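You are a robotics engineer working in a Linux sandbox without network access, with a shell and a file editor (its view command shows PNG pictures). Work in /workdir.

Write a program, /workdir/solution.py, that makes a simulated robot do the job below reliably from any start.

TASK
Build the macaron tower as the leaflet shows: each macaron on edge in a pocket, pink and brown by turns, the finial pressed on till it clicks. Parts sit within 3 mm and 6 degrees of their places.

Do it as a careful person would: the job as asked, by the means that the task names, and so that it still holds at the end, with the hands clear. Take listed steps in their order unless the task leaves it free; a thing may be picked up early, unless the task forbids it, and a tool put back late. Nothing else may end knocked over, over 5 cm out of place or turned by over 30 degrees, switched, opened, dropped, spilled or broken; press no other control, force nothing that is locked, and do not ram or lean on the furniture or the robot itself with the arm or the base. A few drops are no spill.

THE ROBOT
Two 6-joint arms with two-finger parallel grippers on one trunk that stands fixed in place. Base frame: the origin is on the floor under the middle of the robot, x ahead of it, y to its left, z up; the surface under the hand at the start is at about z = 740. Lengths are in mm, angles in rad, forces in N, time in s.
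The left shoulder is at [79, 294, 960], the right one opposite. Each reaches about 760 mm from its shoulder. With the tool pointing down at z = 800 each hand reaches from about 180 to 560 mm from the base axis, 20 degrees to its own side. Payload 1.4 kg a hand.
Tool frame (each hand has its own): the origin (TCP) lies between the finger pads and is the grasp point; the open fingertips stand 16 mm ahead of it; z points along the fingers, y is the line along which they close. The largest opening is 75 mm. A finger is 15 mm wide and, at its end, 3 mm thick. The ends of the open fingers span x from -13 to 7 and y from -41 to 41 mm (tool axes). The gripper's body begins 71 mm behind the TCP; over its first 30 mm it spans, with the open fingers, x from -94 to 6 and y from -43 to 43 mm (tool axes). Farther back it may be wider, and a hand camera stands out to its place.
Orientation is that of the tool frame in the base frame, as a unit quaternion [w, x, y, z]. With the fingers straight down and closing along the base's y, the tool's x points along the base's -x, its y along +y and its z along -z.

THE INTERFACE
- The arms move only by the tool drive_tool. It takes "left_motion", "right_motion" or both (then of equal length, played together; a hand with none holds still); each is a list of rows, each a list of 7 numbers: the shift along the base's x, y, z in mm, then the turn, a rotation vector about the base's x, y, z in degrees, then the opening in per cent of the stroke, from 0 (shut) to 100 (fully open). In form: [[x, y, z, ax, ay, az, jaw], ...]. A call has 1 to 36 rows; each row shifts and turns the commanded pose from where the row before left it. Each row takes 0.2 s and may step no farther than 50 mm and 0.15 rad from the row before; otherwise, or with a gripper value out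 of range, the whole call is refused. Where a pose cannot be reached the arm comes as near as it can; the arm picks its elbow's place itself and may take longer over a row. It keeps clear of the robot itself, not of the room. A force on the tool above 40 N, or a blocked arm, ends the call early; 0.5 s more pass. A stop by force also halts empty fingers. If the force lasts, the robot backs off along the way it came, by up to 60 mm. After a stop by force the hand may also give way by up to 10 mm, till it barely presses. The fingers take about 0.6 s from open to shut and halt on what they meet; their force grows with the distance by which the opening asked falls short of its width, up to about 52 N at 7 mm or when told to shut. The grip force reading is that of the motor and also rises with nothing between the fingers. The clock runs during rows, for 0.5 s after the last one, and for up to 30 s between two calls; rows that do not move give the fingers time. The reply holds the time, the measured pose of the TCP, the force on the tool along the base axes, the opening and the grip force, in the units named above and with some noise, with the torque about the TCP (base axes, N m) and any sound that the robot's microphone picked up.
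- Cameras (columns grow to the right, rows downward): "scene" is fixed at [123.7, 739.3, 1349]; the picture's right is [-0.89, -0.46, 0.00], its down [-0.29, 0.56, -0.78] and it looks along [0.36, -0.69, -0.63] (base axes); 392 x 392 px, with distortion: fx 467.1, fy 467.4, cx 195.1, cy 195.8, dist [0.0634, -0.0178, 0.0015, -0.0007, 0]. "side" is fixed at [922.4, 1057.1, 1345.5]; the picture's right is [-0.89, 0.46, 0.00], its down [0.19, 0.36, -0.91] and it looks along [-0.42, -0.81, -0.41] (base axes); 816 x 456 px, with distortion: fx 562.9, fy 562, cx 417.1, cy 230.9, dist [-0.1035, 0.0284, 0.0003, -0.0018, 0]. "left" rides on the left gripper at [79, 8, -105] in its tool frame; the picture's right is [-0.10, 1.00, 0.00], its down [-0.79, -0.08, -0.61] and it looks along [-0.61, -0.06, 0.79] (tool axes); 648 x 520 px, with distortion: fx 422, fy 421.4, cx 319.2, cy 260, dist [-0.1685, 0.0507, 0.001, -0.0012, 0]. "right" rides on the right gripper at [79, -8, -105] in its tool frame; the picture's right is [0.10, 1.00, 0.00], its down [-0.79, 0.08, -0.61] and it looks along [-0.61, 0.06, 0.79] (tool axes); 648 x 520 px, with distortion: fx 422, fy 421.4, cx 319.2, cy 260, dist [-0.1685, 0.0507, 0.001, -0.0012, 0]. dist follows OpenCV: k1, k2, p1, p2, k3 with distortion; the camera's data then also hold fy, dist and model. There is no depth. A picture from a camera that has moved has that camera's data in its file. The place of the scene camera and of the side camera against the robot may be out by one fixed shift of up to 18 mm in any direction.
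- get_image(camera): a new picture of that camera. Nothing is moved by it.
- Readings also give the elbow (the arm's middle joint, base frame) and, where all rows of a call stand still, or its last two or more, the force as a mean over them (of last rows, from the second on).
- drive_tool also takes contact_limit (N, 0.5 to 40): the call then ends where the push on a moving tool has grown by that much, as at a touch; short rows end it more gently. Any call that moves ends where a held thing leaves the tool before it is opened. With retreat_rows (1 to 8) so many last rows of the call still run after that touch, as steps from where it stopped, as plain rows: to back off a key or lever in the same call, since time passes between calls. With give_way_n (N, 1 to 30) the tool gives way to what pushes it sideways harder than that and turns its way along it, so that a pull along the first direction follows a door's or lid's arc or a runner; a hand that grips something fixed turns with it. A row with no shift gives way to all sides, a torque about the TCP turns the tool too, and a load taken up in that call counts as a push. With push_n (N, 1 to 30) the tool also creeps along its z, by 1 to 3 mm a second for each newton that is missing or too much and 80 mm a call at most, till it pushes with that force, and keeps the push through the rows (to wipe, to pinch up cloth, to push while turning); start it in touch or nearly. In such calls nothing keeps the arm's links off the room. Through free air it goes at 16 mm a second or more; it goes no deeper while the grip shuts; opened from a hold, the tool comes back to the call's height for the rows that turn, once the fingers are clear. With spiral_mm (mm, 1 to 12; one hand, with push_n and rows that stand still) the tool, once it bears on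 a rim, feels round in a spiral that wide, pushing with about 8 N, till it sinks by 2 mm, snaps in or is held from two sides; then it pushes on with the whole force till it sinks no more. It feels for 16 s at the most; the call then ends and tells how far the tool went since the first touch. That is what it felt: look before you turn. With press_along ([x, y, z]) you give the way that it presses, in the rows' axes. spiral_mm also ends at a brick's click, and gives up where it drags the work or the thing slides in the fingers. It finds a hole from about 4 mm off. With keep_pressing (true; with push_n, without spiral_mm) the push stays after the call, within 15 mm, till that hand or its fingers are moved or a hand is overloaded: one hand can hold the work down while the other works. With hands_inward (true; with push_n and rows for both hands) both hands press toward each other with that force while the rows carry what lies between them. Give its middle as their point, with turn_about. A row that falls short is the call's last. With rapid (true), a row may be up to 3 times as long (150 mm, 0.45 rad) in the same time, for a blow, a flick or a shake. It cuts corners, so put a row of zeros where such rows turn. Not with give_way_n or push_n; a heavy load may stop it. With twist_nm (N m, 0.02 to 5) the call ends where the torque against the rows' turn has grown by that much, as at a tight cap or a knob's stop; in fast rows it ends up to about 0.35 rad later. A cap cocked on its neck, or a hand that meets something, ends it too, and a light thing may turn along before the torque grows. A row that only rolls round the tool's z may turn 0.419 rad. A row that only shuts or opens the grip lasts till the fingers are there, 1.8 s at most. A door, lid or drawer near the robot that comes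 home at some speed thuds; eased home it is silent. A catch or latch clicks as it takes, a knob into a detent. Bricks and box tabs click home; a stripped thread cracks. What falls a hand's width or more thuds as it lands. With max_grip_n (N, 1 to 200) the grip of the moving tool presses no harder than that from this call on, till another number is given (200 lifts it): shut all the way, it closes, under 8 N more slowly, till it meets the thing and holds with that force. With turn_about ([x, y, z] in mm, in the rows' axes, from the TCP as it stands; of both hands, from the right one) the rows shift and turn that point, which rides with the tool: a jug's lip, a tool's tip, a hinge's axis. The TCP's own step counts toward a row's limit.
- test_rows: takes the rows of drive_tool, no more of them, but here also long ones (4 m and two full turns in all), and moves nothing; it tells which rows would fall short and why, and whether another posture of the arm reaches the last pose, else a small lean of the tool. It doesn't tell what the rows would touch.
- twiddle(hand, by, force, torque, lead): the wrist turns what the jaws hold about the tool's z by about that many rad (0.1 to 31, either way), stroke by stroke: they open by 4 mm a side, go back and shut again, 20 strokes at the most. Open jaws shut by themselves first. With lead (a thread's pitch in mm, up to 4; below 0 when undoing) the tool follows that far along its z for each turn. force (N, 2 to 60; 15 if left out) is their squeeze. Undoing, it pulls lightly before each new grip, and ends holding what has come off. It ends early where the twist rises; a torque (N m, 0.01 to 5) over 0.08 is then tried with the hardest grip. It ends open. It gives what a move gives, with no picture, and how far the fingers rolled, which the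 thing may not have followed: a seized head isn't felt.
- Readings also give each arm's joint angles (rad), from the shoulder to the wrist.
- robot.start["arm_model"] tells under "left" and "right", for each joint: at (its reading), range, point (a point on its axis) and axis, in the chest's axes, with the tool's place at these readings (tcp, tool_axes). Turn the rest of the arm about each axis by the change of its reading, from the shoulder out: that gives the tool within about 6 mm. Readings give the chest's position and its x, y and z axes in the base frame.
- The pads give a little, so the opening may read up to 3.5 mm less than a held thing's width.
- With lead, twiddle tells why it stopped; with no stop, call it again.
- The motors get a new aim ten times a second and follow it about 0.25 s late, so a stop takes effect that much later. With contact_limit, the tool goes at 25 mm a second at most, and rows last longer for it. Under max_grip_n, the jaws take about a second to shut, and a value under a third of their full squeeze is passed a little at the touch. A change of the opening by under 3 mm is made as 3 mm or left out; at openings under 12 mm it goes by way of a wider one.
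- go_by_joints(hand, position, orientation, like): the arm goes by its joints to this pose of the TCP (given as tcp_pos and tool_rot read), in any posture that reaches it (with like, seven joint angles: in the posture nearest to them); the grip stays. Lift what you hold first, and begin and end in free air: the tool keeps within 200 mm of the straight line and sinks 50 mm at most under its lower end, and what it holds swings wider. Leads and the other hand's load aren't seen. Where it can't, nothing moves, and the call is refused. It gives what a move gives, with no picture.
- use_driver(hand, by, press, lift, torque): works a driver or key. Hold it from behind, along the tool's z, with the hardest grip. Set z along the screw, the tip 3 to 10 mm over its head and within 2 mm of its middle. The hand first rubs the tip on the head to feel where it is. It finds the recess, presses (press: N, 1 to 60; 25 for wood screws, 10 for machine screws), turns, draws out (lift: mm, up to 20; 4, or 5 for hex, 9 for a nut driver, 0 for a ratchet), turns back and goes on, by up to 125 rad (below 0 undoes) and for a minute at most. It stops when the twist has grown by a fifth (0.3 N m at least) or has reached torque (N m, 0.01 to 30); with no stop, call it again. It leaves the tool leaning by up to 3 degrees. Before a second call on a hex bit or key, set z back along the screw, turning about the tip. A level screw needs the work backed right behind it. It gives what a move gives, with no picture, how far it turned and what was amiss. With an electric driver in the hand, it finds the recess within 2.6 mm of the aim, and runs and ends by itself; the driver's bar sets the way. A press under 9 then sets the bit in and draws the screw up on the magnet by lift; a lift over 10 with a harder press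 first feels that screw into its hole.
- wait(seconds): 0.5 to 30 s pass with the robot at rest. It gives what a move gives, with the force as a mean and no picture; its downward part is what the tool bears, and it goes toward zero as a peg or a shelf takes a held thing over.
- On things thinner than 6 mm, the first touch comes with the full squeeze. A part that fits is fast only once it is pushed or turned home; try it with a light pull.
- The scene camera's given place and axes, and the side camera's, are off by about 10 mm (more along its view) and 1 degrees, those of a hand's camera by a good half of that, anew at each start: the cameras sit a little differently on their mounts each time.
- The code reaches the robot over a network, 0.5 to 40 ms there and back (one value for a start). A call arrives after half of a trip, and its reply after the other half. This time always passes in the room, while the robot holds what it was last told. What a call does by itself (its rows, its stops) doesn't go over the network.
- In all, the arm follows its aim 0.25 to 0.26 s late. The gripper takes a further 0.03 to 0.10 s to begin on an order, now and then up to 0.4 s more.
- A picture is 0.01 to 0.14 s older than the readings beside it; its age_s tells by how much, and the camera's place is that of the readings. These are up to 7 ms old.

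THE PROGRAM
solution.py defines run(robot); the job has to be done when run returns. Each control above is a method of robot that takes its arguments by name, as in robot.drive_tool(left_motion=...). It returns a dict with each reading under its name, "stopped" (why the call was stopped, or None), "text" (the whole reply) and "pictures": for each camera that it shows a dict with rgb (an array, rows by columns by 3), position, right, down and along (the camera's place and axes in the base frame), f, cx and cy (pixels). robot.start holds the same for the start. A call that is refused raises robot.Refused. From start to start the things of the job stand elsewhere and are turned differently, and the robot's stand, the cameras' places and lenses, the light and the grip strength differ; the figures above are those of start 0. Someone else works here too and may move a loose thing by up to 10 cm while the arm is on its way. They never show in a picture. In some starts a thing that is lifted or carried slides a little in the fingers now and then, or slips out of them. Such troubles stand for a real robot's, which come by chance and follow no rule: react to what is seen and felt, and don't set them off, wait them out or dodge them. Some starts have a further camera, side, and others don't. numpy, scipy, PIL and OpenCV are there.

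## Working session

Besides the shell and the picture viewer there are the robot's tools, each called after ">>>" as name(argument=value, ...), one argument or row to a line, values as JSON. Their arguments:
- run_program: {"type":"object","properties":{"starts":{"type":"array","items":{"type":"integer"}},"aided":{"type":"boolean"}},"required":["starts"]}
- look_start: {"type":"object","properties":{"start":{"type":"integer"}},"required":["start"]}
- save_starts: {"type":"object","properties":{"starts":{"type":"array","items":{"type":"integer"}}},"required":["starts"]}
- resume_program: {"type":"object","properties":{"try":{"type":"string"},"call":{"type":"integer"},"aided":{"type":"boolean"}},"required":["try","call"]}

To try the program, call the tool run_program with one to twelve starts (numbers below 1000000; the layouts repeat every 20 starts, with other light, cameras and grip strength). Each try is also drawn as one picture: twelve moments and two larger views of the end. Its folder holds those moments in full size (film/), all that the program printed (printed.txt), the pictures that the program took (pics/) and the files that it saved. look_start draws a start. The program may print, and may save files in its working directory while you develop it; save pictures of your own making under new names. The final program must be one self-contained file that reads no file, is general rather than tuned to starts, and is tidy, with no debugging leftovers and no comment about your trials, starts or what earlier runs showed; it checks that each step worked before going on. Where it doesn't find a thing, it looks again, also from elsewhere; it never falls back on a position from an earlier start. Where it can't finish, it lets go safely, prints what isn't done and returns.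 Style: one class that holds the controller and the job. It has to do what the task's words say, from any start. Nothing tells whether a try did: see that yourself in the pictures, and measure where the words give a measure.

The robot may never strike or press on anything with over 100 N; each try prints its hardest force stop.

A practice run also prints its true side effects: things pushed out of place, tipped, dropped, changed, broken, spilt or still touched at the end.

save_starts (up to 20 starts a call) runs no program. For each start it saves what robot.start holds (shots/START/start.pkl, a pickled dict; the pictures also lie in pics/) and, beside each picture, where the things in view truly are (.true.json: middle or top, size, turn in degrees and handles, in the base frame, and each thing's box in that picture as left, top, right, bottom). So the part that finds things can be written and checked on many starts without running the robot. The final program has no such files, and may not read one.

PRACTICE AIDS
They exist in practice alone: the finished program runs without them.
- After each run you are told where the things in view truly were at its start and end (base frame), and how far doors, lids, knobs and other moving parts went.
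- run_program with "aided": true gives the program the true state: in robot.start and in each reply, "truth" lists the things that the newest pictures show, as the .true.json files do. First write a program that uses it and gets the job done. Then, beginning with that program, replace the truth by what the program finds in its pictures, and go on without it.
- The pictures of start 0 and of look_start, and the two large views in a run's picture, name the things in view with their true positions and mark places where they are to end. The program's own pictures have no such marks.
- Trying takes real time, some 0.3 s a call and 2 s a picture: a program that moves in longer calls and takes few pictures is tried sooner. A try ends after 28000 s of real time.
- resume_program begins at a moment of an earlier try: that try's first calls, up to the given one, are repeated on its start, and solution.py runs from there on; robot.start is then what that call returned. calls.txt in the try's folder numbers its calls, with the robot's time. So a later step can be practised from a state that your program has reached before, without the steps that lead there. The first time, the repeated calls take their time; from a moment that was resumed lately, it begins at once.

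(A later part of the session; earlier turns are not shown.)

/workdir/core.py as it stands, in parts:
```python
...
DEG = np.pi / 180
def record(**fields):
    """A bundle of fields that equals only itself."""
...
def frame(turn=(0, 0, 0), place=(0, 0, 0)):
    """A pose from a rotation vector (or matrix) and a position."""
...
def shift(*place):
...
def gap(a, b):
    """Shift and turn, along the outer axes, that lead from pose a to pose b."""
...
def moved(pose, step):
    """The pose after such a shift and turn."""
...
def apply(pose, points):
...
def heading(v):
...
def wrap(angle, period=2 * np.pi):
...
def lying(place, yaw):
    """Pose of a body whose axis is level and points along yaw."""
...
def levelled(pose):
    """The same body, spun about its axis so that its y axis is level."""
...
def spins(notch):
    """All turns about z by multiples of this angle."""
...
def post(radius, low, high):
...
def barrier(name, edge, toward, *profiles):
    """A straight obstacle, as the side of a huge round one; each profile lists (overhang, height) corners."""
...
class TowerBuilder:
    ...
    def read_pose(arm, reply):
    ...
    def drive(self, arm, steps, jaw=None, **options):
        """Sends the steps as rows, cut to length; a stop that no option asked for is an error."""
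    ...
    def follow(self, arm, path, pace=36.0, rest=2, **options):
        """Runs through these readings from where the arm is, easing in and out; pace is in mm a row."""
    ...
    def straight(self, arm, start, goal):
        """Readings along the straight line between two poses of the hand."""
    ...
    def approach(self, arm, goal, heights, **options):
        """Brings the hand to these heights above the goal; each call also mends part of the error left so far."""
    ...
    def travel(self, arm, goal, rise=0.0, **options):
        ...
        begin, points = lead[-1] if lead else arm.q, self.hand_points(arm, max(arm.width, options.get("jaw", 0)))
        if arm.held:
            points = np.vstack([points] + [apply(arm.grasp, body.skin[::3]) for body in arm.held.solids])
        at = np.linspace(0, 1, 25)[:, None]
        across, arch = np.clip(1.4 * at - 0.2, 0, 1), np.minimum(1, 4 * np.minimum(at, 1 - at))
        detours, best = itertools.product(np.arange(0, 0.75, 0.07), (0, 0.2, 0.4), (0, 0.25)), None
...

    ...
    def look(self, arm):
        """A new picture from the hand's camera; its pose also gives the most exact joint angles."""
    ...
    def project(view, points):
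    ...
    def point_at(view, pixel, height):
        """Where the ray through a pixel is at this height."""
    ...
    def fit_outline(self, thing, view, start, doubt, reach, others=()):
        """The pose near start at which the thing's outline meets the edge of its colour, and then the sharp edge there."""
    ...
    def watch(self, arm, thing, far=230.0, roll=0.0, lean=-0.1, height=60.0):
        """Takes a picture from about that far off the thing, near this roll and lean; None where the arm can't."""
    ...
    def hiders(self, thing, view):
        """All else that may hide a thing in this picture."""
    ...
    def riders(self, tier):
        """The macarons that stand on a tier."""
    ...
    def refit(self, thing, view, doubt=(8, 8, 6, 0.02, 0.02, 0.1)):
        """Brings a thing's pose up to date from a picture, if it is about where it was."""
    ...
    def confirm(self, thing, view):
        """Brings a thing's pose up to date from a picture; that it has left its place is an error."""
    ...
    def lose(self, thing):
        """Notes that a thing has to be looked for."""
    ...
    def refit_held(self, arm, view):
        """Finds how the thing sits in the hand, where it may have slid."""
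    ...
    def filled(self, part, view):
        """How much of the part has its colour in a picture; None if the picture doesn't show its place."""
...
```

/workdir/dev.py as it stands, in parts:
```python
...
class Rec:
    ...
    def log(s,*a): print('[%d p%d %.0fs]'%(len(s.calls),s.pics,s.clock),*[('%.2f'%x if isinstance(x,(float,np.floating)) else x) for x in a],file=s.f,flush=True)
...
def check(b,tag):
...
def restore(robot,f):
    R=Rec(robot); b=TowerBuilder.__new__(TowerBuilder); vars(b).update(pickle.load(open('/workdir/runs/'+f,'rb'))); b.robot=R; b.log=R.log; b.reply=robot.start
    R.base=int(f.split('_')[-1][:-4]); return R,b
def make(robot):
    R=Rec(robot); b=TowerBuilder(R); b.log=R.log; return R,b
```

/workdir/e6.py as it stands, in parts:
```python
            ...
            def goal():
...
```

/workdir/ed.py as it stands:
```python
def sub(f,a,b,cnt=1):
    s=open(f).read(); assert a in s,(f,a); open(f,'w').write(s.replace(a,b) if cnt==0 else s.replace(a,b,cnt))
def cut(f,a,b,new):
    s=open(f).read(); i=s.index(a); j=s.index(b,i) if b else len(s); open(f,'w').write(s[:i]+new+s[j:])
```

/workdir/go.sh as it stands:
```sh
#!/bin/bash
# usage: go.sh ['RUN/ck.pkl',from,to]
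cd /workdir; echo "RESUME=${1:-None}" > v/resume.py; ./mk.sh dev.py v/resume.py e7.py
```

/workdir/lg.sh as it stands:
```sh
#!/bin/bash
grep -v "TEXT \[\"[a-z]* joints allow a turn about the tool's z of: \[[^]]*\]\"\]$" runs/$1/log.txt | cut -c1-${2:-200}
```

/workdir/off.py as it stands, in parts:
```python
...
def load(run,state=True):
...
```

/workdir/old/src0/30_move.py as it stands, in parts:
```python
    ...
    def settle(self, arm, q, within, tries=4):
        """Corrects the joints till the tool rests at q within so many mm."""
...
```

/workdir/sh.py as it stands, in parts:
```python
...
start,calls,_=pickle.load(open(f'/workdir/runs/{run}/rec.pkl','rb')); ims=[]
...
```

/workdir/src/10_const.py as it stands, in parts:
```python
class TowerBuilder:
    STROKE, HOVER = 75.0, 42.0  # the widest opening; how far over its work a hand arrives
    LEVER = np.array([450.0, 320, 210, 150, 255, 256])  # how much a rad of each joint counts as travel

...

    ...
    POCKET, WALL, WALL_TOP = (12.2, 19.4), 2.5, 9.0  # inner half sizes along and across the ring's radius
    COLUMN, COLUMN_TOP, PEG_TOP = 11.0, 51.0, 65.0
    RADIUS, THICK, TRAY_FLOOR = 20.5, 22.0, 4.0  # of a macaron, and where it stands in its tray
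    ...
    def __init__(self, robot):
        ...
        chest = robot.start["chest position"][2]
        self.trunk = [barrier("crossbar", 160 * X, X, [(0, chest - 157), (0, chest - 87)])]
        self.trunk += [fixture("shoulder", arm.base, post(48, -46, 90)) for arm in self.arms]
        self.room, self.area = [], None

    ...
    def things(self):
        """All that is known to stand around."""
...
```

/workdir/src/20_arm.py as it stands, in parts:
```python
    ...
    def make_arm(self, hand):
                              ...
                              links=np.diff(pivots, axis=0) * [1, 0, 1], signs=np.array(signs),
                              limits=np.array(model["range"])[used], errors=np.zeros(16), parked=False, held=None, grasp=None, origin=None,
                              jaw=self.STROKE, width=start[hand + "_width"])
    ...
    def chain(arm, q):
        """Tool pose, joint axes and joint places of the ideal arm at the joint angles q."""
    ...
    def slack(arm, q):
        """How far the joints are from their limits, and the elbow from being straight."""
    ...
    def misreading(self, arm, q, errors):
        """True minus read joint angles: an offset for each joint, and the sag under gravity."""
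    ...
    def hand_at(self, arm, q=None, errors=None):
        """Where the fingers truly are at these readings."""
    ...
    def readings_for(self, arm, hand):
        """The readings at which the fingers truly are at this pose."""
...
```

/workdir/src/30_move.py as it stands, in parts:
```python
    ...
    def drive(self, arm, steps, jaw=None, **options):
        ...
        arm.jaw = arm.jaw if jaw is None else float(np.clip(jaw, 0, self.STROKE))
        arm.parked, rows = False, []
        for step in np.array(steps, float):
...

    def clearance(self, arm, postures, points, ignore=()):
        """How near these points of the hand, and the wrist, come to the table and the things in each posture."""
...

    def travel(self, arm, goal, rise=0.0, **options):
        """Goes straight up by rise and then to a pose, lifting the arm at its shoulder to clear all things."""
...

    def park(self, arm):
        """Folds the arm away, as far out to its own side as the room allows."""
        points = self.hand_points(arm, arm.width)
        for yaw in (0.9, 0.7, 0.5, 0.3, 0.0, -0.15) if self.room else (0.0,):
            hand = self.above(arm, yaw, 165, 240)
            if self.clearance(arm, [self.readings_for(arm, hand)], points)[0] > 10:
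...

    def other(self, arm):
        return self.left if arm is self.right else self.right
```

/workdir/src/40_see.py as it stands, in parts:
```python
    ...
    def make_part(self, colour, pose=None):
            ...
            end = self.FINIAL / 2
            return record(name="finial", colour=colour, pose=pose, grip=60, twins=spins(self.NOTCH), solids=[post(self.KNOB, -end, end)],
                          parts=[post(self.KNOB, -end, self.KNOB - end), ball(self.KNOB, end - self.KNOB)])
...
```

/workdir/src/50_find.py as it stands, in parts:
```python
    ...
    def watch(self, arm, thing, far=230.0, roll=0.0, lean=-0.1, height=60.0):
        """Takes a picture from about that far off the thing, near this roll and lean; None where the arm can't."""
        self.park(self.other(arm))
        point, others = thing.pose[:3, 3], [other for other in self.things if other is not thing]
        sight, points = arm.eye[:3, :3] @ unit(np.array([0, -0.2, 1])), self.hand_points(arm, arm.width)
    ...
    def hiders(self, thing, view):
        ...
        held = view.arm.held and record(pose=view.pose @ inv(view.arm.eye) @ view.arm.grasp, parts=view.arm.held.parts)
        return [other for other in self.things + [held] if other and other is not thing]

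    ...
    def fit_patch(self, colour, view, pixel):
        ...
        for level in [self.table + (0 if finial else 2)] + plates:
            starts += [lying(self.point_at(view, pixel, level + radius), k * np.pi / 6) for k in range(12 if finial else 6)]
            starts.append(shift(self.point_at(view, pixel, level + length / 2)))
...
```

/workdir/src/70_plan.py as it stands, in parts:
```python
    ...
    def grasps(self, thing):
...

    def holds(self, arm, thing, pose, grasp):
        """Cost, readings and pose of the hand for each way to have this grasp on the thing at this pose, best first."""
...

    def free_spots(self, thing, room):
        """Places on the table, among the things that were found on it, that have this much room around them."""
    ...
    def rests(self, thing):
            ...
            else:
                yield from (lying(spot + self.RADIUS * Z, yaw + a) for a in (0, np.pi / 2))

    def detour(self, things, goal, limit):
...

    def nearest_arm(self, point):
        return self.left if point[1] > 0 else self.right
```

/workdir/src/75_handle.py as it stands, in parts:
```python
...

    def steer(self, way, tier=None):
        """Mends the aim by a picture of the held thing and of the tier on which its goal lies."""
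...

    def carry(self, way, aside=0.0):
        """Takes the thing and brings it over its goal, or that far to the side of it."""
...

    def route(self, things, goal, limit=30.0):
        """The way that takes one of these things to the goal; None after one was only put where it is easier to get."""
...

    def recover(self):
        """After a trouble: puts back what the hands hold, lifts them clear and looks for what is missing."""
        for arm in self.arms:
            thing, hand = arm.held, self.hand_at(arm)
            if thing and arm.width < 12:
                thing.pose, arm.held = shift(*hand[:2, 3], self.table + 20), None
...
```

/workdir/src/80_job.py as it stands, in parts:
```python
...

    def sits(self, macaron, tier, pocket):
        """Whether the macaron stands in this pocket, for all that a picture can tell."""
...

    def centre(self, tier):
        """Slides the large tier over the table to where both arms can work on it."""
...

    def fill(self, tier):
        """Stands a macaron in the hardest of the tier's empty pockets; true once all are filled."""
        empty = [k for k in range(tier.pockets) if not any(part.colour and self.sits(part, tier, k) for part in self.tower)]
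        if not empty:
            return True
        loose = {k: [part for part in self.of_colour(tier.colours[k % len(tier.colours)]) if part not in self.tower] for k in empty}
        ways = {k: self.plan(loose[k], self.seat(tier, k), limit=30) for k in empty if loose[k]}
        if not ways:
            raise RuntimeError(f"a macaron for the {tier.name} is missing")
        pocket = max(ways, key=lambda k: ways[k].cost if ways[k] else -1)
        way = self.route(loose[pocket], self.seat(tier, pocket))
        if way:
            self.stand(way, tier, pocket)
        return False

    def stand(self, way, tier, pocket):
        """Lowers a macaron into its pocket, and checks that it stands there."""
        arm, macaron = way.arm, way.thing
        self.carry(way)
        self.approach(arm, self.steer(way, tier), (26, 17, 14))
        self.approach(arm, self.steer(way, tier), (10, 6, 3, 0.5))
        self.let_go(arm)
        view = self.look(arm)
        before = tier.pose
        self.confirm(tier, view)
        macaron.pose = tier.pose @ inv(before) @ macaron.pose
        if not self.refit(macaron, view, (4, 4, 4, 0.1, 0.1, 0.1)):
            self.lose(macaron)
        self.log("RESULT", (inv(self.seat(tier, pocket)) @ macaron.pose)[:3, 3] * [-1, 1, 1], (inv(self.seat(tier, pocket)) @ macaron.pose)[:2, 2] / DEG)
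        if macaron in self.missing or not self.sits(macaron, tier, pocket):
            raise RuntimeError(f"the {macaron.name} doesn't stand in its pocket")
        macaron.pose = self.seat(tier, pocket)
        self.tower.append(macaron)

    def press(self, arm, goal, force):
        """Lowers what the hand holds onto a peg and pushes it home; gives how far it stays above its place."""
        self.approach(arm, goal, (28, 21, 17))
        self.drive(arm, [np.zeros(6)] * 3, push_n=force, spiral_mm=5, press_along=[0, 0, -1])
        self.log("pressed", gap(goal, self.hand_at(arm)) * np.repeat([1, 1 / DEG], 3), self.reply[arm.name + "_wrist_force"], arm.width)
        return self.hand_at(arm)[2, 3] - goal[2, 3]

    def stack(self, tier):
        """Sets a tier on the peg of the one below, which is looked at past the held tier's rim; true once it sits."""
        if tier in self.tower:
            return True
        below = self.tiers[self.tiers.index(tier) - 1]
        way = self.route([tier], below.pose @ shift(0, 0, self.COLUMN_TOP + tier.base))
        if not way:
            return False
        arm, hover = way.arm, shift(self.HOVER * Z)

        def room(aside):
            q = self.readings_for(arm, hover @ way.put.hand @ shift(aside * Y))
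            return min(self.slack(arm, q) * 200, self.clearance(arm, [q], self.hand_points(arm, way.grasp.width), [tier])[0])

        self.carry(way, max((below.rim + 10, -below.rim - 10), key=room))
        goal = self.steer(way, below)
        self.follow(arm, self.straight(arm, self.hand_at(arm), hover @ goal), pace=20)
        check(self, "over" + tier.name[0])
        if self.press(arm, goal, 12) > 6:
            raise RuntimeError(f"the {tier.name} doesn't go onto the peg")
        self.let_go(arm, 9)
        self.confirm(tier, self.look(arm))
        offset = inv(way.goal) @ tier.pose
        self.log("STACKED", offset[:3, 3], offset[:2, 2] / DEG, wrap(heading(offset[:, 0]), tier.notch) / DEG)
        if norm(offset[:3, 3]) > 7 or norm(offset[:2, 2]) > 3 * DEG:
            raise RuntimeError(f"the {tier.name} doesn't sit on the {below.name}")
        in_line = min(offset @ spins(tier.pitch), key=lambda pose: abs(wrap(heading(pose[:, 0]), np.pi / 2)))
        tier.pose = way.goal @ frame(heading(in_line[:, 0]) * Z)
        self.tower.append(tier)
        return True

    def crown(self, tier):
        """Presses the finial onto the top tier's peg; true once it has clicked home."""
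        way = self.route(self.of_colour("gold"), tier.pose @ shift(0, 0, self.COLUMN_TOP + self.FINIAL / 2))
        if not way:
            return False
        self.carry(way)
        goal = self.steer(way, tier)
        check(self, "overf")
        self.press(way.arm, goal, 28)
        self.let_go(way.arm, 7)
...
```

```bash
cd /workdir && cp -r src old/src_ctx4 && python3 - <<'E'
from ed import *
# constants
sub('src/10_const.py','''    LEVER = np''','''    PARKED = np.array([0, -0.3, 1.0, 0.3, np.pi / 2, 0])  # an arm raised high above the other one's work
    LEVER = np''')
sub('src/10_const.py','PEG_TOP = 11.0, 51.0, 65.0','PEG_TOP = 11.0, 51.0, 63.0')
sub('src/10_const.py','barrier("crossbar", 160 * X','barrier("crossbar", 166 * X')
sub('src/10_const.py','self.room, self.area = [], None','self.room, self.area, self.way, self.shunned = [], None, None, []')
sub('src/20_arm.py',' parked=False,','')
sub('src/30_move.py','arm.parked, rows = False, []','rows = []')
cut('src/30_move.py','    def clearance(','    def travel(','''    def clearance(self, arm, postures, points, ignore=(), sunk=0.0):
        """How near these points of the hand, and the wrist, come to the table and the things in each posture."""
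        clouds, around = [], 38 * np.vstack([np.eye(3), -np.eye(3)])
        for q in postures:
            _, axes, places = self.chain(arm, q + self.misreading(arm, q, arm.errors))
            clouds.append(np.vstack([apply(self.hand_at(arm, q), points), places[4] - 70 * axes[4] + around, places[3] + around]))
        clouds = np.array(clouds)
        nearest = clouds[..., 2] - self.table + sunk
        for thing in self.things:
            if thing not in ignore:
                near = norm(clouds - thing.pose[:3, 3], axis=-1) < max(body.size for body in thing.solids) + 30
                if near.any():
                    nearest[near] = np.minimum(nearest[near], self.distance(clouds[near], [thing]))
        return nearest.min(1)

''')
cut('src/30_move.py','    def park(','    def other(','''    def park(self, arm):
        if norm(arm.q - self.PARKED) > 0.3:
            self.travel(arm, self.hand_at(arm, self.PARKED), rest=0)

''')
sub('src/50_find.py','''        return [other for other in self.things + [held] if other and other is not thing]''','''        return [other for other in self.things + [held] if other and other is not thing and other not in self.room]''')
sub('src/50_find.py','lying(self.point_at','lying(self.point_at')
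cut('src/70_plan.py','    def holds(','    def free_spots(','''    def holds(self, arm, thing, pose, grasp, limit, firm=False):
        """Cost, readings and pose of the hand for each way to have this grasp on the thing at this pose, best first.

        A leaning wrist gives way under a push, so leaning costs more where the hold has to be firm.
        """
        hands = (pose if thing in self.tiers else levelled(pose)) @ thing.twins @ inv(grasp.pose)
        options = []
        for hand in hands[(np.abs(hands[:, 2, 1]) < 0.1) & (hands[:, 2, 2] < -0.4)]:
            lean, glance = np.arccos(-hand[2, 2] - 1e-9), np.arccos(-hand[2, :3] @ arm.eye[:3, 2])
            cost = (lean / (0.22 if firm else 0.45)) ** 2 + max(glance / 0.35 - 2, 0) ** 2
            if cost > limit or norm(apply(hand, -230 * Z) - arm.base) > 620:
                continue
            q = self.readings_for(arm, hand)
            high = self.readings_for(arm, shift(self.HOVER * Z) @ hand) if self.slack(arm, q) > 0.05 else q
            if self.slack(arm, high) > 0.05:
                strain = [(1.3 - q[2]) / 0.35, abs(q[5]) / 5, (abs(q[5]) - 1.7) / 0.3, (abs(high[3]) - 1.3) / 0.2,
                          (-arm.side * q[0] - 0.8) / 0.3]
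                cost += (np.maximum(strain, 0) ** 2).sum() + sum(a is arm and norm(q - bad) < 0.25 for a, bad in self.shunned)
                options.append(record(cost=cost, postures=(q, high), hand=hand))
        return sorted(options, key=lambda option: option.cost)

    def free_hold(self, arm, thing, pose, opening, options):
        """The best of these holds at which the open hand touches nothing; one that sees the thing is better."""
        points, best = self.hand_points(arm, opening), None
        others = [other for other in self.things if other is not thing]
        sunk = max(0, self.table - min(apply(pose, body.skin)[:, 2].min() for body in thing.parts))
        for option in options:
            if best and best.cost < option.cost:
                break
            room = self.clearance(arm, option.postures, points, [thing], sunk)
            if room[0] > 1.5 and room[1] > 6:
                eye = apply(shift(self.HOVER * Z) @ option.hand, arm.eye[:3, 3])
                option.blind = self.distance(np.linspace(pose[:3, 3], eye, 30)[4:], others, "parts").min() < 3
                option.cost += 4 * option.blind + max(0, 1 - room[0] / 4)
                best = option if not best or option.cost < best.cost else best
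        return best

    def plan(self, things, goal, start=None, limit=30.0, firm=False):
        """The best way for an arm to take one of these things to the goal in one grasp; None if none is under the limit."""
        ways, best = [], None
        for arm, grasp in itertools.product(self.arms, self.grasps(things[0])):
            puts = None
            for thing in things:
                pose = thing.pose if start is None else start
                takes = self.holds(arm, thing, pose, grasp, limit) if puts != [] else []
                puts = self.holds(arm, thing, goal, grasp, limit, firm) if takes and puts is None else puts
                if takes and puts:
                    ways.append((grasp.dislike + takes[0].cost + puts[0].cost, arm, thing, pose, grasp, takes, puts))
        for least, arm, thing, pose, grasp, takes, puts in sorted(ways, key=lambda way: way[0]):
            if least > limit:
                break
            put = self.free_hold(arm, thing, goal, grasp.width + 2 * self.EASE, [copy(option) for option in puts])
            take = put and self.free_hold(arm, thing, pose, grasp.width + 2 * grasp.play, takes)
            if take and grasp.dislike + take.cost + put.cost < limit:
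                limit = grasp.dislike + take.cost + put.cost
                best = record(cost=limit, arm=arm, thing=thing, grasp=grasp, take=take, put=put, goal=goal)
        return best

''')
cut('src/70_plan.py','            else:\n                yield from (lying(spot + self.RADIUS','    def nearest_arm(','''            else:
                yield from (shift(spot + self.THICK / 2 * Z), *(lying(spot + self.RADIUS * Z, yaw + a) for a in (0, np.pi / 2)))

    def detour(self, things, goal, limit, firm, further):
        """The best way to a pose on the table from which the goal is reached under the limit, or else to one before it."""
        onwards = [(self.plan(things[:1], goal, rest, limit, firm), rest) for rest in self.rests(things[0])]
        onwards, best = sorted((pair for pair in onwards if pair[0]), key=lambda pair: pair[0].cost), None
        for onward, rest in onwards:
            way = self.plan(things, rest, limit=limit - onward.cost)
            if way:
                best, limit = way, way.cost + onward.cost
        if further and onwards and not best:
            return self.detour(things, onwards[0][1], limit, False, False)
        return best

''')
cut('src/75_handle.py','    def route(','    def recover(','''    def route(self, things, goal, firm=False):
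        """The way that takes one of these things to the goal; None after one was only put where it is easier to get."""
        way = self.plan(things, goal, firm=firm)
        if way and way.cost < 9:
            return way
        step = self.detour(things, goal, way.cost - 2 if way else 40, firm, not way)
        if not way and not step:
            raise RuntimeError(f"no hand can bring a {things[0].name} to its place")
        if not step:
            return way
        self.relocate(step)
        return None

''')
sub('src/75_handle.py','''        self.park(self.other(arm))
        own =''','''        self.way = way
        self.park(self.other(arm))
        own =''')
sub('src/40_see.py','twins=spins(self.NOTCH), solids=[post(self.KNOB','twins=spins(2 * self.NOTCH), solids=[post(self.KNOB')
E
grep -n "parked" src/*; cat > t30.py <<'E'
from t24 import *
def up(b):
    b.way=None; b.shunned=[]
    for k,p in enumerate(b.parts):
        if p.colour=='gold':
            b.parts[k]=b.make_part('gold',p.pose); b.parts[k].pose[2,3]=b.table+11.5
    return b
def show(w): print('  ',w.arm.name,round(w.cost,1),'w',w.grasp.width,'take',w.take.postures[0],'lean %.0f'%(np.arccos(-w.take.hand[2,2]-1e-9)/DEG),'put %.0f'%(np.arccos(-w.put.hand[2,2]-1e-9)/DEG),'->',w.goal[:3,3],w.goal[:3,2],w.take.blind)
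def solve(b,F):
    S=b.tiers[2]; goal=S.pose@shift(0,0,b.COLUMN_TOP+b.FINIAL/2)
    def rel(w): show(w); w.thing.pose=w.goal
    b.relocate=rel
    for k in range(5):
        t=time.time()
        try: w=b.route([F],goal,True)
        except RuntimeError as e: print('   ',e); return
        print('   t %.1f'%(time.time()-t),end='')
        if w: show(w); return
if __name__=='__main__':
  for f in ('runs/019_start13/ck_small_497.pkl','runs/019_start14/ck_small_581.pkl'):
    b=up(ck(f)); F=b.of_colour('gold')[0]; print(f); solve(b,F)
E
./go.sh; python3 t30.py
```

```text
runs/019_start13/ck_small_497.pkl
   right 3.1 w 23.0 take [-0.34  1.02  1.14  0.92  1.59  0.68] lean 3 put 8 -> [470.    10.   752.99] [-0.82  0.58  0.  ] False
   t 5.0   right 14.1 w 23.0 take [ 0.93  1.19  1.1   0.8   2.23 -1.57] lean 38 put 53 -> [ 500.   -290.    760.14] [0. 0. 1.] False
   t 5.9   t 0.5   right 1.0 w 23.0 take [ 0.12  0.96  1.27  0.89  1.57 -0.89] lean 0 put 1 -> [359.92 -94.43 953.11] [ 0.   -0.02  1.  ] False
runs/019_start14/ck_small_581.pkl
   right 11.1 w 23.0 take [ 0.11  0.99  1.63  0.92  2.21 -0.83] lean 43 put 45 -> [ 420.   -180.    760.58] [0. 0. 1.] False
   t 6.6   t 0.7   right 1.0 w 23.0 take [0.33 0.81 1.56 0.7  1.58 0.08] lean 0 put 1 -> [337.11 -13.11 951.95] [ 0.01 -0.01  1.  ] False
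```

```bash
cd /workdir && python3 - <<'E'
from ed import *
cut('src/75_handle.py','    def steer(','    def carry(','''    def steer(self, way, tier=None, first=True):
        """Mends the aim by a picture of the held thing and of the tier under it; a later look may be hidden by the hand."""
        view = self.look(way.arm)
        if tier:
            before = tier.pose
            (self.confirm if first else self.refit)(tier, view)
            way.goal, way.put.hand = (tier.pose @ inv(before) @ pose for pose in (way.goal, way.put.hand))
        self.refit_held(way.arm, view)
        return self.aim(way)

''')
sub('src/75_handle.py','''            thing, hand = arm.held, self.hand_at(arm)
            if thing and arm.width < 12:''','''            if arm.held:
                self.drive(arm, [np.zeros(6)] * 5)
            thing, hand = arm.held, self.hand_at(arm)
            if thing and arm.width < 12:''')
cut('src/80_job.py','    def sits(','    def centre(','''    def settle(self, macaron, tier, view=None):
        """Counts a macaron to the tower if it stands in a pocket for its colour, for all that a picture can tell."""
        pocket = self.pocket_of(macaron, tier)
        seat, place = self.seat(tier, pocket), macaron.pose[:3, 3]
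        offset = inv(seat) @ macaron.pose
        sits = macaron.colour == tier.colours[pocket % len(tier.colours)] and norm(offset[:3, 3]) < 7 and norm(offset[:2, 2]) < 8 * DEG
        self.log("RESULT", offset[:3, 3] * [-1, 1, 1], offset[:2, 2] / DEG) if view else 0
        self.tower = [member for member in self.tower if member is not macaron] + [macaron] * bool(sits)
        if sits:
            place = self.point_at(view, self.project(view, place), seat[2, 3]) if view else place
            macaron.pose = seat @ shift(np.clip(apply(inv(seat), place), -self.PLAY, self.PLAY))
        return sits

    @staticmethod
    def pocket_of(macaron, tier):
        return round(heading(apply(inv(tier.pose), macaron.pose[:3, 3])) / tier.pitch) % tier.pockets

''')
sub('src/10_const.py','''    COLUMN, COLUMN_TOP''','''    PLAY = np.array([0, 2.4, 1.0])  # of a macaron in its pocket: down, along and across
    COLUMN, COLUMN_TOP''')
cut('src/80_job.py','    def fill(','    def stack(','''    def fill(self, tier):
        """Stands a macaron in the hardest of the tier's empty pockets; true once all are seen to be filled."""
        for part in self.parts:
            if part.colour in tier.colours and part not in self.tower:
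                self.settle(part, tier)
        empty = set(range(tier.pockets)) - {self.pocket_of(rider, tier) for rider in self.riders(tier)}
        if not empty:
            return self.inspect(tier)
        loose = {k: self.loose(tier.colours[k % len(tier.colours)]) for k in empty}
        ways = {k: self.plan(loose[k], self.seat(tier, k)) for k in empty}
        pocket = max(ways, key=lambda k: ways[k].cost if ways[k] else -1)
        way = self.route(loose[pocket], self.seat(tier, pocket))
        if way:
            self.stand(way, tier)
        return False

    def loose(self, colour):
        """The parts of this colour that aren't on the tower yet; that there is none is an error."""
        parts = [part for part in self.of_colour(colour) if part not in self.tower]
        if not parts:
            self.lose(self.make_part(colour, (self.of_colour(colour) or self.tiers)[-1].pose))
            raise RuntimeError(f"a {self.missing[-1].name} is missing")
        return parts

    def stand(self, way, tier):
        """Lowers a macaron into its pocket, and checks that it stands there."""
        arm, macaron = way.arm, way.thing
        self.carry(way)
        self.approach(arm, self.steer(way, tier), (26, 17, 14))
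        self.approach(arm, self.steer(way, tier, first=False), (10, 6, 3, 0.5))
        self.let_go(arm)
        view, before = self.look(arm), tier.pose
        self.refit(tier, view)
        macaron.pose = tier.pose @ inv(before) @ macaron.pose
        if not self.refit(macaron, view, (4, 4, 4, 0.1, 0.1, 0.1)):
            self.lose(macaron)
        if macaron in self.missing or not self.settle(macaron, tier, view):
            raise RuntimeError(f"the {macaron.name} doesn't stand in its pocket")

    def inspect(self, tier):
        """Looks the tier over from above; true if none of its macarons has left its pocket."""
        unseen, arm = self.riders(tier), self.way.arm
        for roll in (0, 1.3, -1.3):
            view = unseen and self.watch(arm, tier, 250, roll, -0.3)
            if view:
                self.confirm(tier, view)
            for macaron in list(unseen) if view else ():
                fit = self.fit_outline(macaron, view, macaron.pose, np.repeat([4, 0.1], 3), 6, self.hiders(macaron, view))
                share = self.filled(macaron, view)
                self.log("inspect", macaron.name, int(fit.support), fit.share, share)
                if fit.good and fit.support > 50:
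                    macaron.pose = fit.pose
                    self.settle(macaron, tier, view)
                    unseen.remove(macaron)
                elif share is not None and share < 0.2:
                    self.lose(macaron)
                    unseen.remove(macaron)
        return len(self.riders(tier)) == tier.pockets

    def press(self, arm, goal, force):
        """Lowers what the hand holds onto a peg and pushes it on, feeling round if need be; true if it went on."""
        self.approach(arm, goal, (21, 16, 13))
        for feeling in ({}, {"spiral_mm": 5}):
            self.drive(arm, [np.zeros(6)] * 3, push_n=force, press_along=[0, 0, -1], **feeling)
            self.log("pressed", gap(goal, self.hand_at(arm)) * np.repeat([1, 1 / DEG], 3), self.reply[arm.name + "_wrist_force"], arm.width)
            if self.hand_at(arm)[2, 3] < goal[2, 3] + 5:
                return True
        return False

''')
cut('src/80_job.py','    def stack(',None,'''    def stack(self, tier):
        """Sets a tier on the peg of the one below, which is looked at past the held tier's rim; true once it sits."""
        below = self.tiers[self.tiers.index(tier) - 1]
        goal = below.pose @ shift(0, 0, self.COLUMN_TOP + tier.base)
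        offset = inv(goal) @ tier.pose
        turn = min((heading(pose[:, 0]) for pose in offset @ spins(tier.pitch)), key=lambda yaw: abs(wrap(yaw, np.pi / 2)))
        self.log("STACKED", offset[:3, 3], offset[:2, 2] / DEG, wrap(turn, tier.notch) / DEG)
        if norm(offset[:3, 3]) < 7 and norm(offset[:2, 2]) < 4 * DEG and abs(wrap(turn, tier.notch)) < 5 * DEG:
            tier.pose = goal @ frame(turn * Z)
            self.tower.append(tier)
            return True
        way = self.route([tier], goal, firm=True)
        if not way:
            return False
        arm, hover = way.arm, shift(self.HOVER * Z)

        def room(aside):
            q = self.readings_for(arm, hover @ way.put.hand @ shift(aside * Y))
            return min(self.slack(arm, q) * 200, self.clearance(arm, [q], self.hand_points(arm, way.grasp.width), [tier])[0])

        self.carry(way, max((below.rim + 10, -below.rim - 10), key=room))
        goal = self.steer(way, below)
        self.follow(arm, self.straight(arm, self.hand_at(arm), hover @ goal), pace=20)
        check(self, "over" + tier.name[0])
        self.approach(arm, goal, (28,))
        if not self.press(arm, goal, 8):
            raise RuntimeError(f"the {tier.name} doesn't go onto the peg")
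        self.let_go(arm, 9)
        tier.pose = way.goal @ frame(heading((inv(way.goal) @ tier.pose)[:, 0]) * Z)
        self.confirm(tier, self.look(arm))
        return False

    def crown(self, tier):
        """Presses the finial onto the top tier's peg; true once it has clicked home."""
        way = self.route(self.loose("gold"), tier.pose @ shift(0, 0, self.COLUMN_TOP + self.FINIAL / 2), firm=True)
        if not way:
            return False
        self.carry(way)
        self.approach(way.arm, self.steer(way, tier), (30, 24))
        goal = self.steer(way, tier, first=False)
        self.goal = goal
        check(self, "overf")
        self.press(way.arm, goal, 8)
        for force in (15, 22, 30):
            self.drive(way.arm, [np.zeros(6)] * 3, push_n=force, press_along=[0, 0, -1])
            self.log("pressed", force, gap(goal, self.hand_at(way.arm)) * np.repeat([1, 1 / DEG], 3), self.reply[way.arm.name + "_wrist_force"], list(self.reply))
            self.look(way.arm)
        self.let_go(way.arm, 7)
        view = self.look(way.arm)
        self.confirm(tier, view)
        way.thing.pose = tier.pose @ shift(0, 0, self.COLUMN_TOP + self.FINIAL / 2)
        self.confirm(way.thing, view)
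        self.log("CROWNED", (inv(tier.pose) @ way.thing.pose)[:3, 2:].T)
        return True

    def insist(self, step, *arguments):
        """Repeats a step till it is done, recovering from what goes wrong on the way and shunning the postures of it."""
        troubles = 0
        for _ in range(40):
            try:
                self.recover()
                if step(*arguments):
                    return
            except RuntimeError as trouble:
                self.log("TROUBLE", trouble)
                troubles += 1
                if troubles > 6:
                    raise
                if self.way:
                    self.shunned += [(self.way.arm, hold.postures[0]) for hold in (self.way.take, self.way.put)]
        raise RuntimeError("the step never came to an end")
''')
sub('dev.py',"    R.base=int(f.split('_')[-1][:-4]); return R,b","""    R.base=int(f.split('_')[-1][:-4])
    if not hasattr(b,'shunned'):
        b.way=None; b.shunned=[]
        b.parts=[b.make_part('gold',p.pose+shift(0,0,b.table+11.5-p.pose[2,3])-np.eye(4)) if p.colour=='gold' else p for p in b.parts]
    return R,b""")
E
./go.sh "('019_start14/ck_small_581.pkl',6,7)"
```

```text
(no output)
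```

>>> resume_program(
  try="019_start14",
  call=581,
)

```text
start 14: the program ran to its end; ended at 1080 s after 45 calls; force stops 0; side effects: none; picture: runs/020_start14/film.png
truly, at the start (base frame, mm): large tier middle [362.0, -7.0, 785.0], turned 84.0 degrees; pink macaron middle [234.0, 190.0, 765.0], turned -84.0 degrees; brown macaron middle [289.0, 196.0, 765.0], turned -84.0 degrees; pink macaron middle [227.0, 255.0, 765.0], turned -84.0 degrees; brown macaron middle [282.0, 261.0, 765.0], turned -84.0 degrees; pink macaron middle [220.0, 321.0, 765.0], turned -84.0 degrees; brown macaron middle [275.0, 327.0, 765.0], turned -84.0 degrees; pink macaron middle [212.0, 387.0, 765.0], turned -84.0 degrees; brown macaron middle [268.0, 393.0, 765.0], turned -84.0 degrees; medium tier middle [437.0, 223.0, 774.0], turned 96.0 degrees; green macaron middle [279.0, -306.0, 765.0], turned -92.0 degrees; green macaron middle [282.0, -241.0, 765.0], turned -92.0 degrees; green macaron middle [284.0, -175.0, 765.0], turned -92.0 degrees; green macaron middle [223.0, -304.0, 765.0], turned -92.0 degrees; green macaron middle [226.0, -239.0, 765.0], turned -92.0 degrees; green macaron middle [228.0, -173.0, 765.0], turned -92.0 degrees
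truly, at the end (base frame, mm): large tier middle [351.0, -11.0, 785.0], turned 81.0 degrees; pink macaron middle [425.0, -25.0, 787.0], turned -99.0 degrees; brown macaron middle [395.0, -73.0, 787.0], turned -144.0 degrees; pink macaron middle [341.0, -87.0, 787.0], turned -9.0 degrees; brown macaron middle [305.0, 51.0, 787.0], turned 36.0 degrees; pink macaron middle [363.0, 64.0, 787.0], turned 171.0 degrees; brown macaron middle [290.0, -56.0, 787.0], turned 126.0 degrees; pink macaron middle [275.0, 1.0, 787.0], turned -99.0 degrees; brown macaron middle [414.0, 33.0, 787.0], turned 126.0 degrees; medium tier middle [351.0, -11.0, 852.0], turned -12.0 degrees; green macaron middle [298.0, -29.0, 843.0], turned -72.0 degrees; green macaron middle [365.0, 44.0, 843.0], turned 168.0 degrees; green macaron middle [404.0, 8.0, 843.0], turned -72.0 degrees; green macaron middle [310.0, 28.0, 843.0], turned 48.0 degrees; green macaron middle [392.0, -48.0, 843.0], turned -132.0 degrees; green macaron middle [341.0, -67.0, 843.0], turned 168.0 degrees
```

```bash
cd /workdir && ./lg.sh 020_start14 330
```

```text
[0 p0 0s] WAY right finial [ 370.52 -392.96  753.43] 11.10 23.00 [ 0.11  0.99  1.63  0.92  2.21 -0.83] [ 0.35  0.46  2.52 -0.72  1.63  0.08] False False
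[3 p1 1023s] refit finial 102 0.86 [-0.28  3.64  1.92  0.7  -0.31 -0.65]
[8 p1 1029s] took finial [ 0.89 -0.99  0.37 -0.38 -0.01  0.18] 22.70 57.30
[10 p2 1034s] held finial 53 0.88 [ 0.01 -0.12 -0.29 -0.19 -0.48  0.88] 22.70
[18 p3 1042s] refit finial 105 1.00 [ 0.1   1.09  2.13 -1.35  2.11  0.73]
[19 p3 1044s] WAY right finial [ 425.18 -177.55  763.78] 0.57 23.00 [0.34 0.84 1.51 0.73 1.59 0.01] [0.71 0.44 1.37 1.23 1.57 1.76] False False
[21 p4 1049s] refit finial 71 0.92 [ 6.64  1.93 -1.18  0.52 -0.05  0.1 ]
[26 p4 1055s] took finial [-0.1  -0.61 -0.2   0.07  0.15  0.14] 22.90 57.00
[28 p5 1060s] refit small tier 85 0.98 [-0.14  1.86  0.19 -0.98  0.29  1.12]
[28 p5 1060s] held finial 35 1.00 [ 1.12 -0.23 -0.76 -0.02 -0.73  0.19] 22.90
[31 p6 1062s] refit small tier 82 0.95 [ 0.06  0.1  -0.27 -0.45 -0.2   0.19]
[31 p6 1062s] held finial 34 1.00 [ 0.3  -0.   -0.4  -0.11 -0.4  -0.06] 22.90
[35 p6 1066s] pressed [-0.43 -0.35  4.37  0.22 -0.19 -0.42] [4.7, 4.3, 7.7] 22.90
[36 p6 1067s] pressed 15 [-1.05  2.31  2.63  1.39 -0.2  -0.36] [1.2, 1.4, 14.9] ['stopped', 'text', 'clock', 'left_tcp_pos', 'left_tool_rot', 'left_wrist_force', 'left_mean force', 'left_torque', 'left_width', 'left_grasp_force', 'left_joint angles', 'left_elbow', 'right_tcp_pos', 'right_tool_rot', 'right_wrist_force', 'right_me
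[38 p7 1068s] TEXT ['heard: snap']
[38 p7 1068s] pressed 22 [-2.25 -0.79  0.43  0.93 -0.33 -0.44] [0.9, -3.2, 22.6] ['stopped', 'text', 'clock', 'left_tcp_pos', 'left_tool_rot', 'left_wrist_force', 'left_mean force', 'left_torque', 'left_width', 'left_grasp_force', 'left_joint angles', 'left_elbow', 'right_tcp_pos', 'right_tool_rot', 'right_wrist_force', 'right_m
[40 p8 1070s] pressed 30 [-3.7  -1.88 -3.43  0.86 -0.02 -0.35] [0.9, -4.3, 27.2] ['stopped', 'text', 'clock', 'left_tcp_pos', 'left_tool_rot', 'left_wrist_force', 'left_mean force', 'left_torque', 'left_width', 'left_grasp_force', 'left_joint angles', 'left_elbow', 'right_tcp_pos', 'right_tool_rot', 'right_wrist_force', 'right_m
[44 p10 1072s] refit small tier 80 1.00 [-0.62 -0.6   0.04  0.88  0.28 -2.17]
[44 p10 1072s] refit finial 74 0.94 [-0.77  0.7   2.8   0.18 -0.04  0.1 ]
[44 p10 1072s] CROWNED [[ 0.   -0.    1.  ]
 [-0.54 -0.92 72.44]]
[44 p10 1072s] DONE crown [335.94 -10.96 882.27]
```

View /workdir/runs/020_start14/film.png

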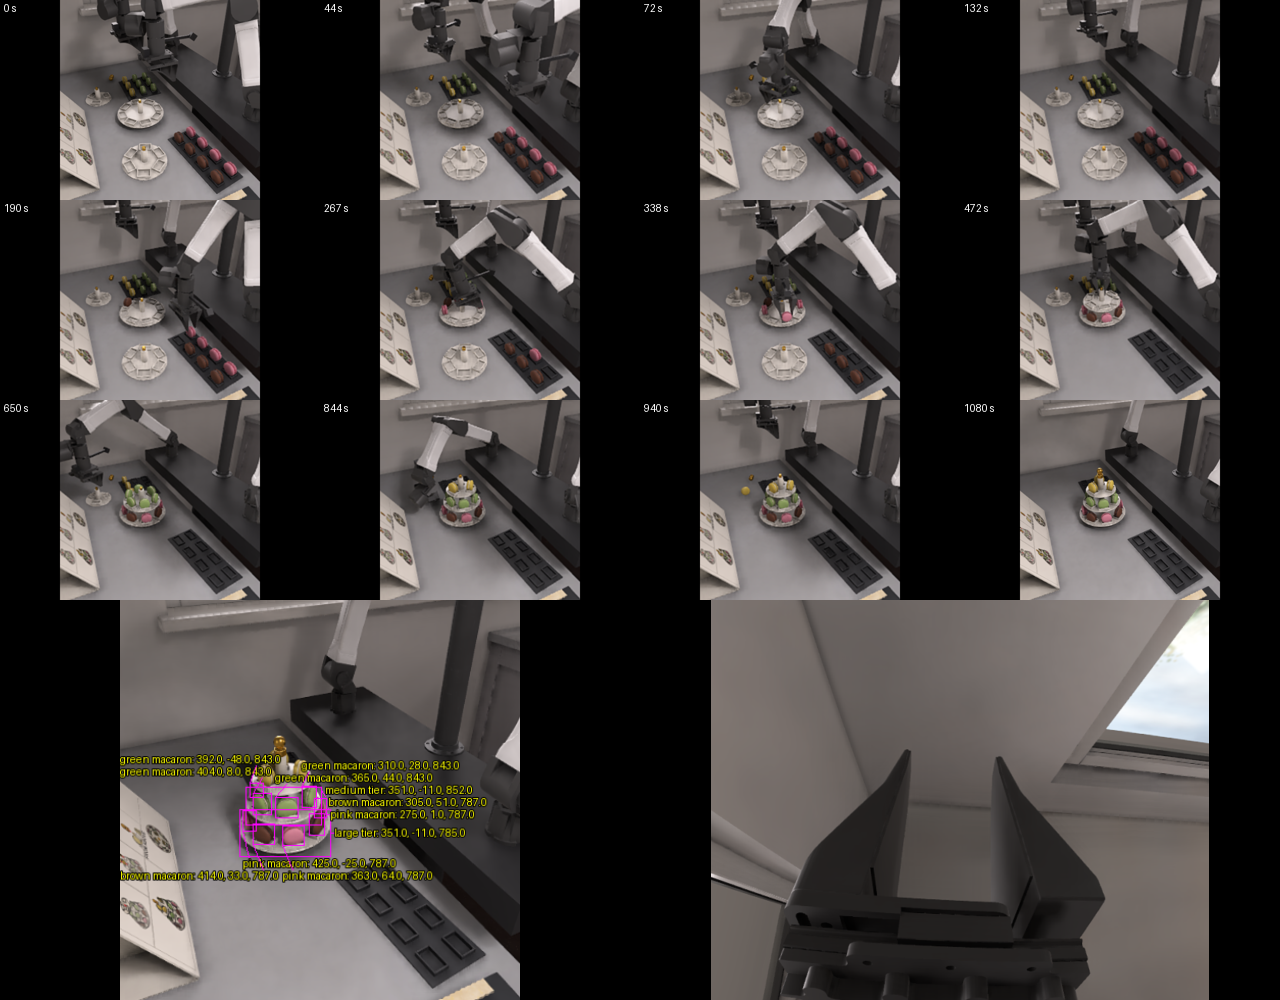

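```bash
cd /workdir && cat > t31.py <<'E'
from off import *
b=load('020_start14'); a=b.right
for i in range(38,len(b.calls)):
    n,k,r=b.calls[i]
    if n=='drive_tool': print(i+1,[x for x in k],len(k.get('right_motion',[])),r['right_tcp_pos'],r['right_wrist_force'],r['right_width'],r['text'].split('\n')[0][:80])
P=b.read_pose(a,b.calls[-3][2]); pts=b.hand_points(a,39)
for row in b.calls[-1][1]['right_motion']:
    for h in range(3):
        P=moved(P,np.r_[row[:3],np.array(row[3:6])*DEG]/3); q=b.solve(a,P)
    print(P[:3,3],q,b.clearance(a,[q],pts))
print(b.of_colour('gold')[0].pose[:3,3],b.tiers[0].pose[:3,3],b.tiers[2].pose[:3,3])
E
python3 t31.py; python3 sh.py 020_start14 3 0.66 28 31 37 39 41 44
```

```text
40 ['right_motion', 'push_n', 'press_along'] 3 [343.9, 4.8, 953.1] [0.9, -4.3, 27.2] 22.9 clock: 1069.7
42 ['right_motion'] 1 [347.1, 7.4, 941.2] [0.2, -1.1, 1.4] 38.9 clock: 1070.7
43 ['right_motion'] 6 [348.3, 8.9, 982.4] [-6.6, -5.4, -3.6] 38.9 clock: 1072.4
45 ['right_motion'] 32 [342.9, -299.7, 1524.6] [-1.1, -2.3, -4.7] 38.9 clock: 1079.6
[343.71   4.93 995.79] [0.71 0.44 1.24 1.36 1.56 1.74] [6.07]
[ 333.79   -3.86 1021.62] [0.71 0.37 1.24 1.4  1.56 1.74] [25.42]
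[ 341.19  -14.02 1054.49] [0.68 0.29 1.23 1.38 1.56 1.66] [284.16]
[ 349.8   -25.02 1085.21] [0.64 0.22 1.22 1.35 1.56 1.57] [311.2]
[ 356.08  -38.   1116.24] [0.61 0.15 1.2  1.31 1.56 1.49] [338.77]
[ 368.03  -49.65 1142.38] [0.57 0.11 1.19 1.26 1.56 1.39] [361.42]
[ 379.03  -62.85 1168.98] [0.53 0.06 1.18 1.2  1.56 1.29] [384.95]
[ 387.91  -77.82 1196.54] [0.49 0.02 1.16 1.14 1.56 1.19] [410.01]
[ 394.39  -94.38 1224.95] [ 0.45 -0.02  1.15  1.08  1.56  1.09] [436.59]
[ 398.18 -112.34 1254.1 ] [ 0.41 -0.07  1.13  1.02  1.56  1.  ] [464.68]
[ 398.59 -121.89 1268.99] [ 0.39 -0.09  1.13  1.    1.57  0.95] [479.35]
[ 399.   -131.45 1283.87] [ 0.37 -0.11  1.12  0.96  1.56  0.9 ] [494.2]
[ 397.78 -141.44 1298.98] [ 0.35 -0.13  1.11  0.94  1.57  0.85] [505.83]
[ 396.56 -151.44 1314.09] [ 0.33 -0.15  1.11  0.91  1.56  0.8 ] [508.56]
[ 393.58 -161.71 1329.35] [ 0.31 -0.17  1.1   0.88  1.57  0.75] [511.72]
[ 390.6  -171.99 1344.6 ] [ 0.29 -0.2   1.09  0.85  1.56  0.7 ] [505.82]
[ 385.74 -182.38 1359.88] [ 0.27 -0.22  1.08  0.82  1.57  0.65] [509.28]
[ 380.88 -192.77 1375.17] [ 0.24 -0.24  1.08  0.79  1.56  0.6 ] [512.16]
[ 374.04 -203.08 1390.36] [ 0.23 -0.26  1.07  0.76  1.57  0.55] [515.]
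[ 367.2  -213.39 1405.56] [ 0.2  -0.28  1.06  0.73  1.56  0.5 ] [517.32]
[ 358.3  -223.41 1420.53] [ 0.19 -0.31  1.06  0.7   1.57  0.45] [519.51]
[ 349.4  -233.44 1435.49] [ 0.16 -0.33  1.05  0.67  1.57  0.41] [521.27]
[ 338.4  -242.95 1450.07] [ 0.15 -0.35  1.04  0.64  1.57  0.36] [522.79]
[ 327.39 -252.46 1464.65] [ 0.12 -0.37  1.04  0.61  1.57  0.31] [523.98]
[ 318.53 -261.06 1478.25] [ 0.11 -0.38  1.03  0.58  1.57  0.26] [524.91]
[ 309.68 -269.65 1491.85] [ 0.08 -0.4   1.02  0.54  1.57  0.21] [525.6]
[ 302.75 -277.59 1504.8 ] [ 0.07 -0.4   1.01  0.5   1.57  0.15] [526.35]
[ 295.82 -285.52 1517.75] [ 0.04 -0.41  1.01  0.46  1.57  0.1 ] [526.94]
[ 291.02 -292.73 1529.65] [ 0.02 -0.4   1.    0.41  1.57  0.05] [527.68]
[ 286.22 -299.93 1541.55] [-0.   -0.4   0.99  0.37  1.57  0.  ] [528.33]
[ 322.27 -300.09 1535.56] [-0.   -0.33  0.99  0.32  1.57  0.  ] [528.05]
[ 340.56 -300.09 1531.47] [-0.   -0.3   0.99  0.3   1.57  0.  ] [526.99]
[336.12 -10.4  954.72] [334.45 -10.76 772.28] [335.94 -10.96 882.27]
```

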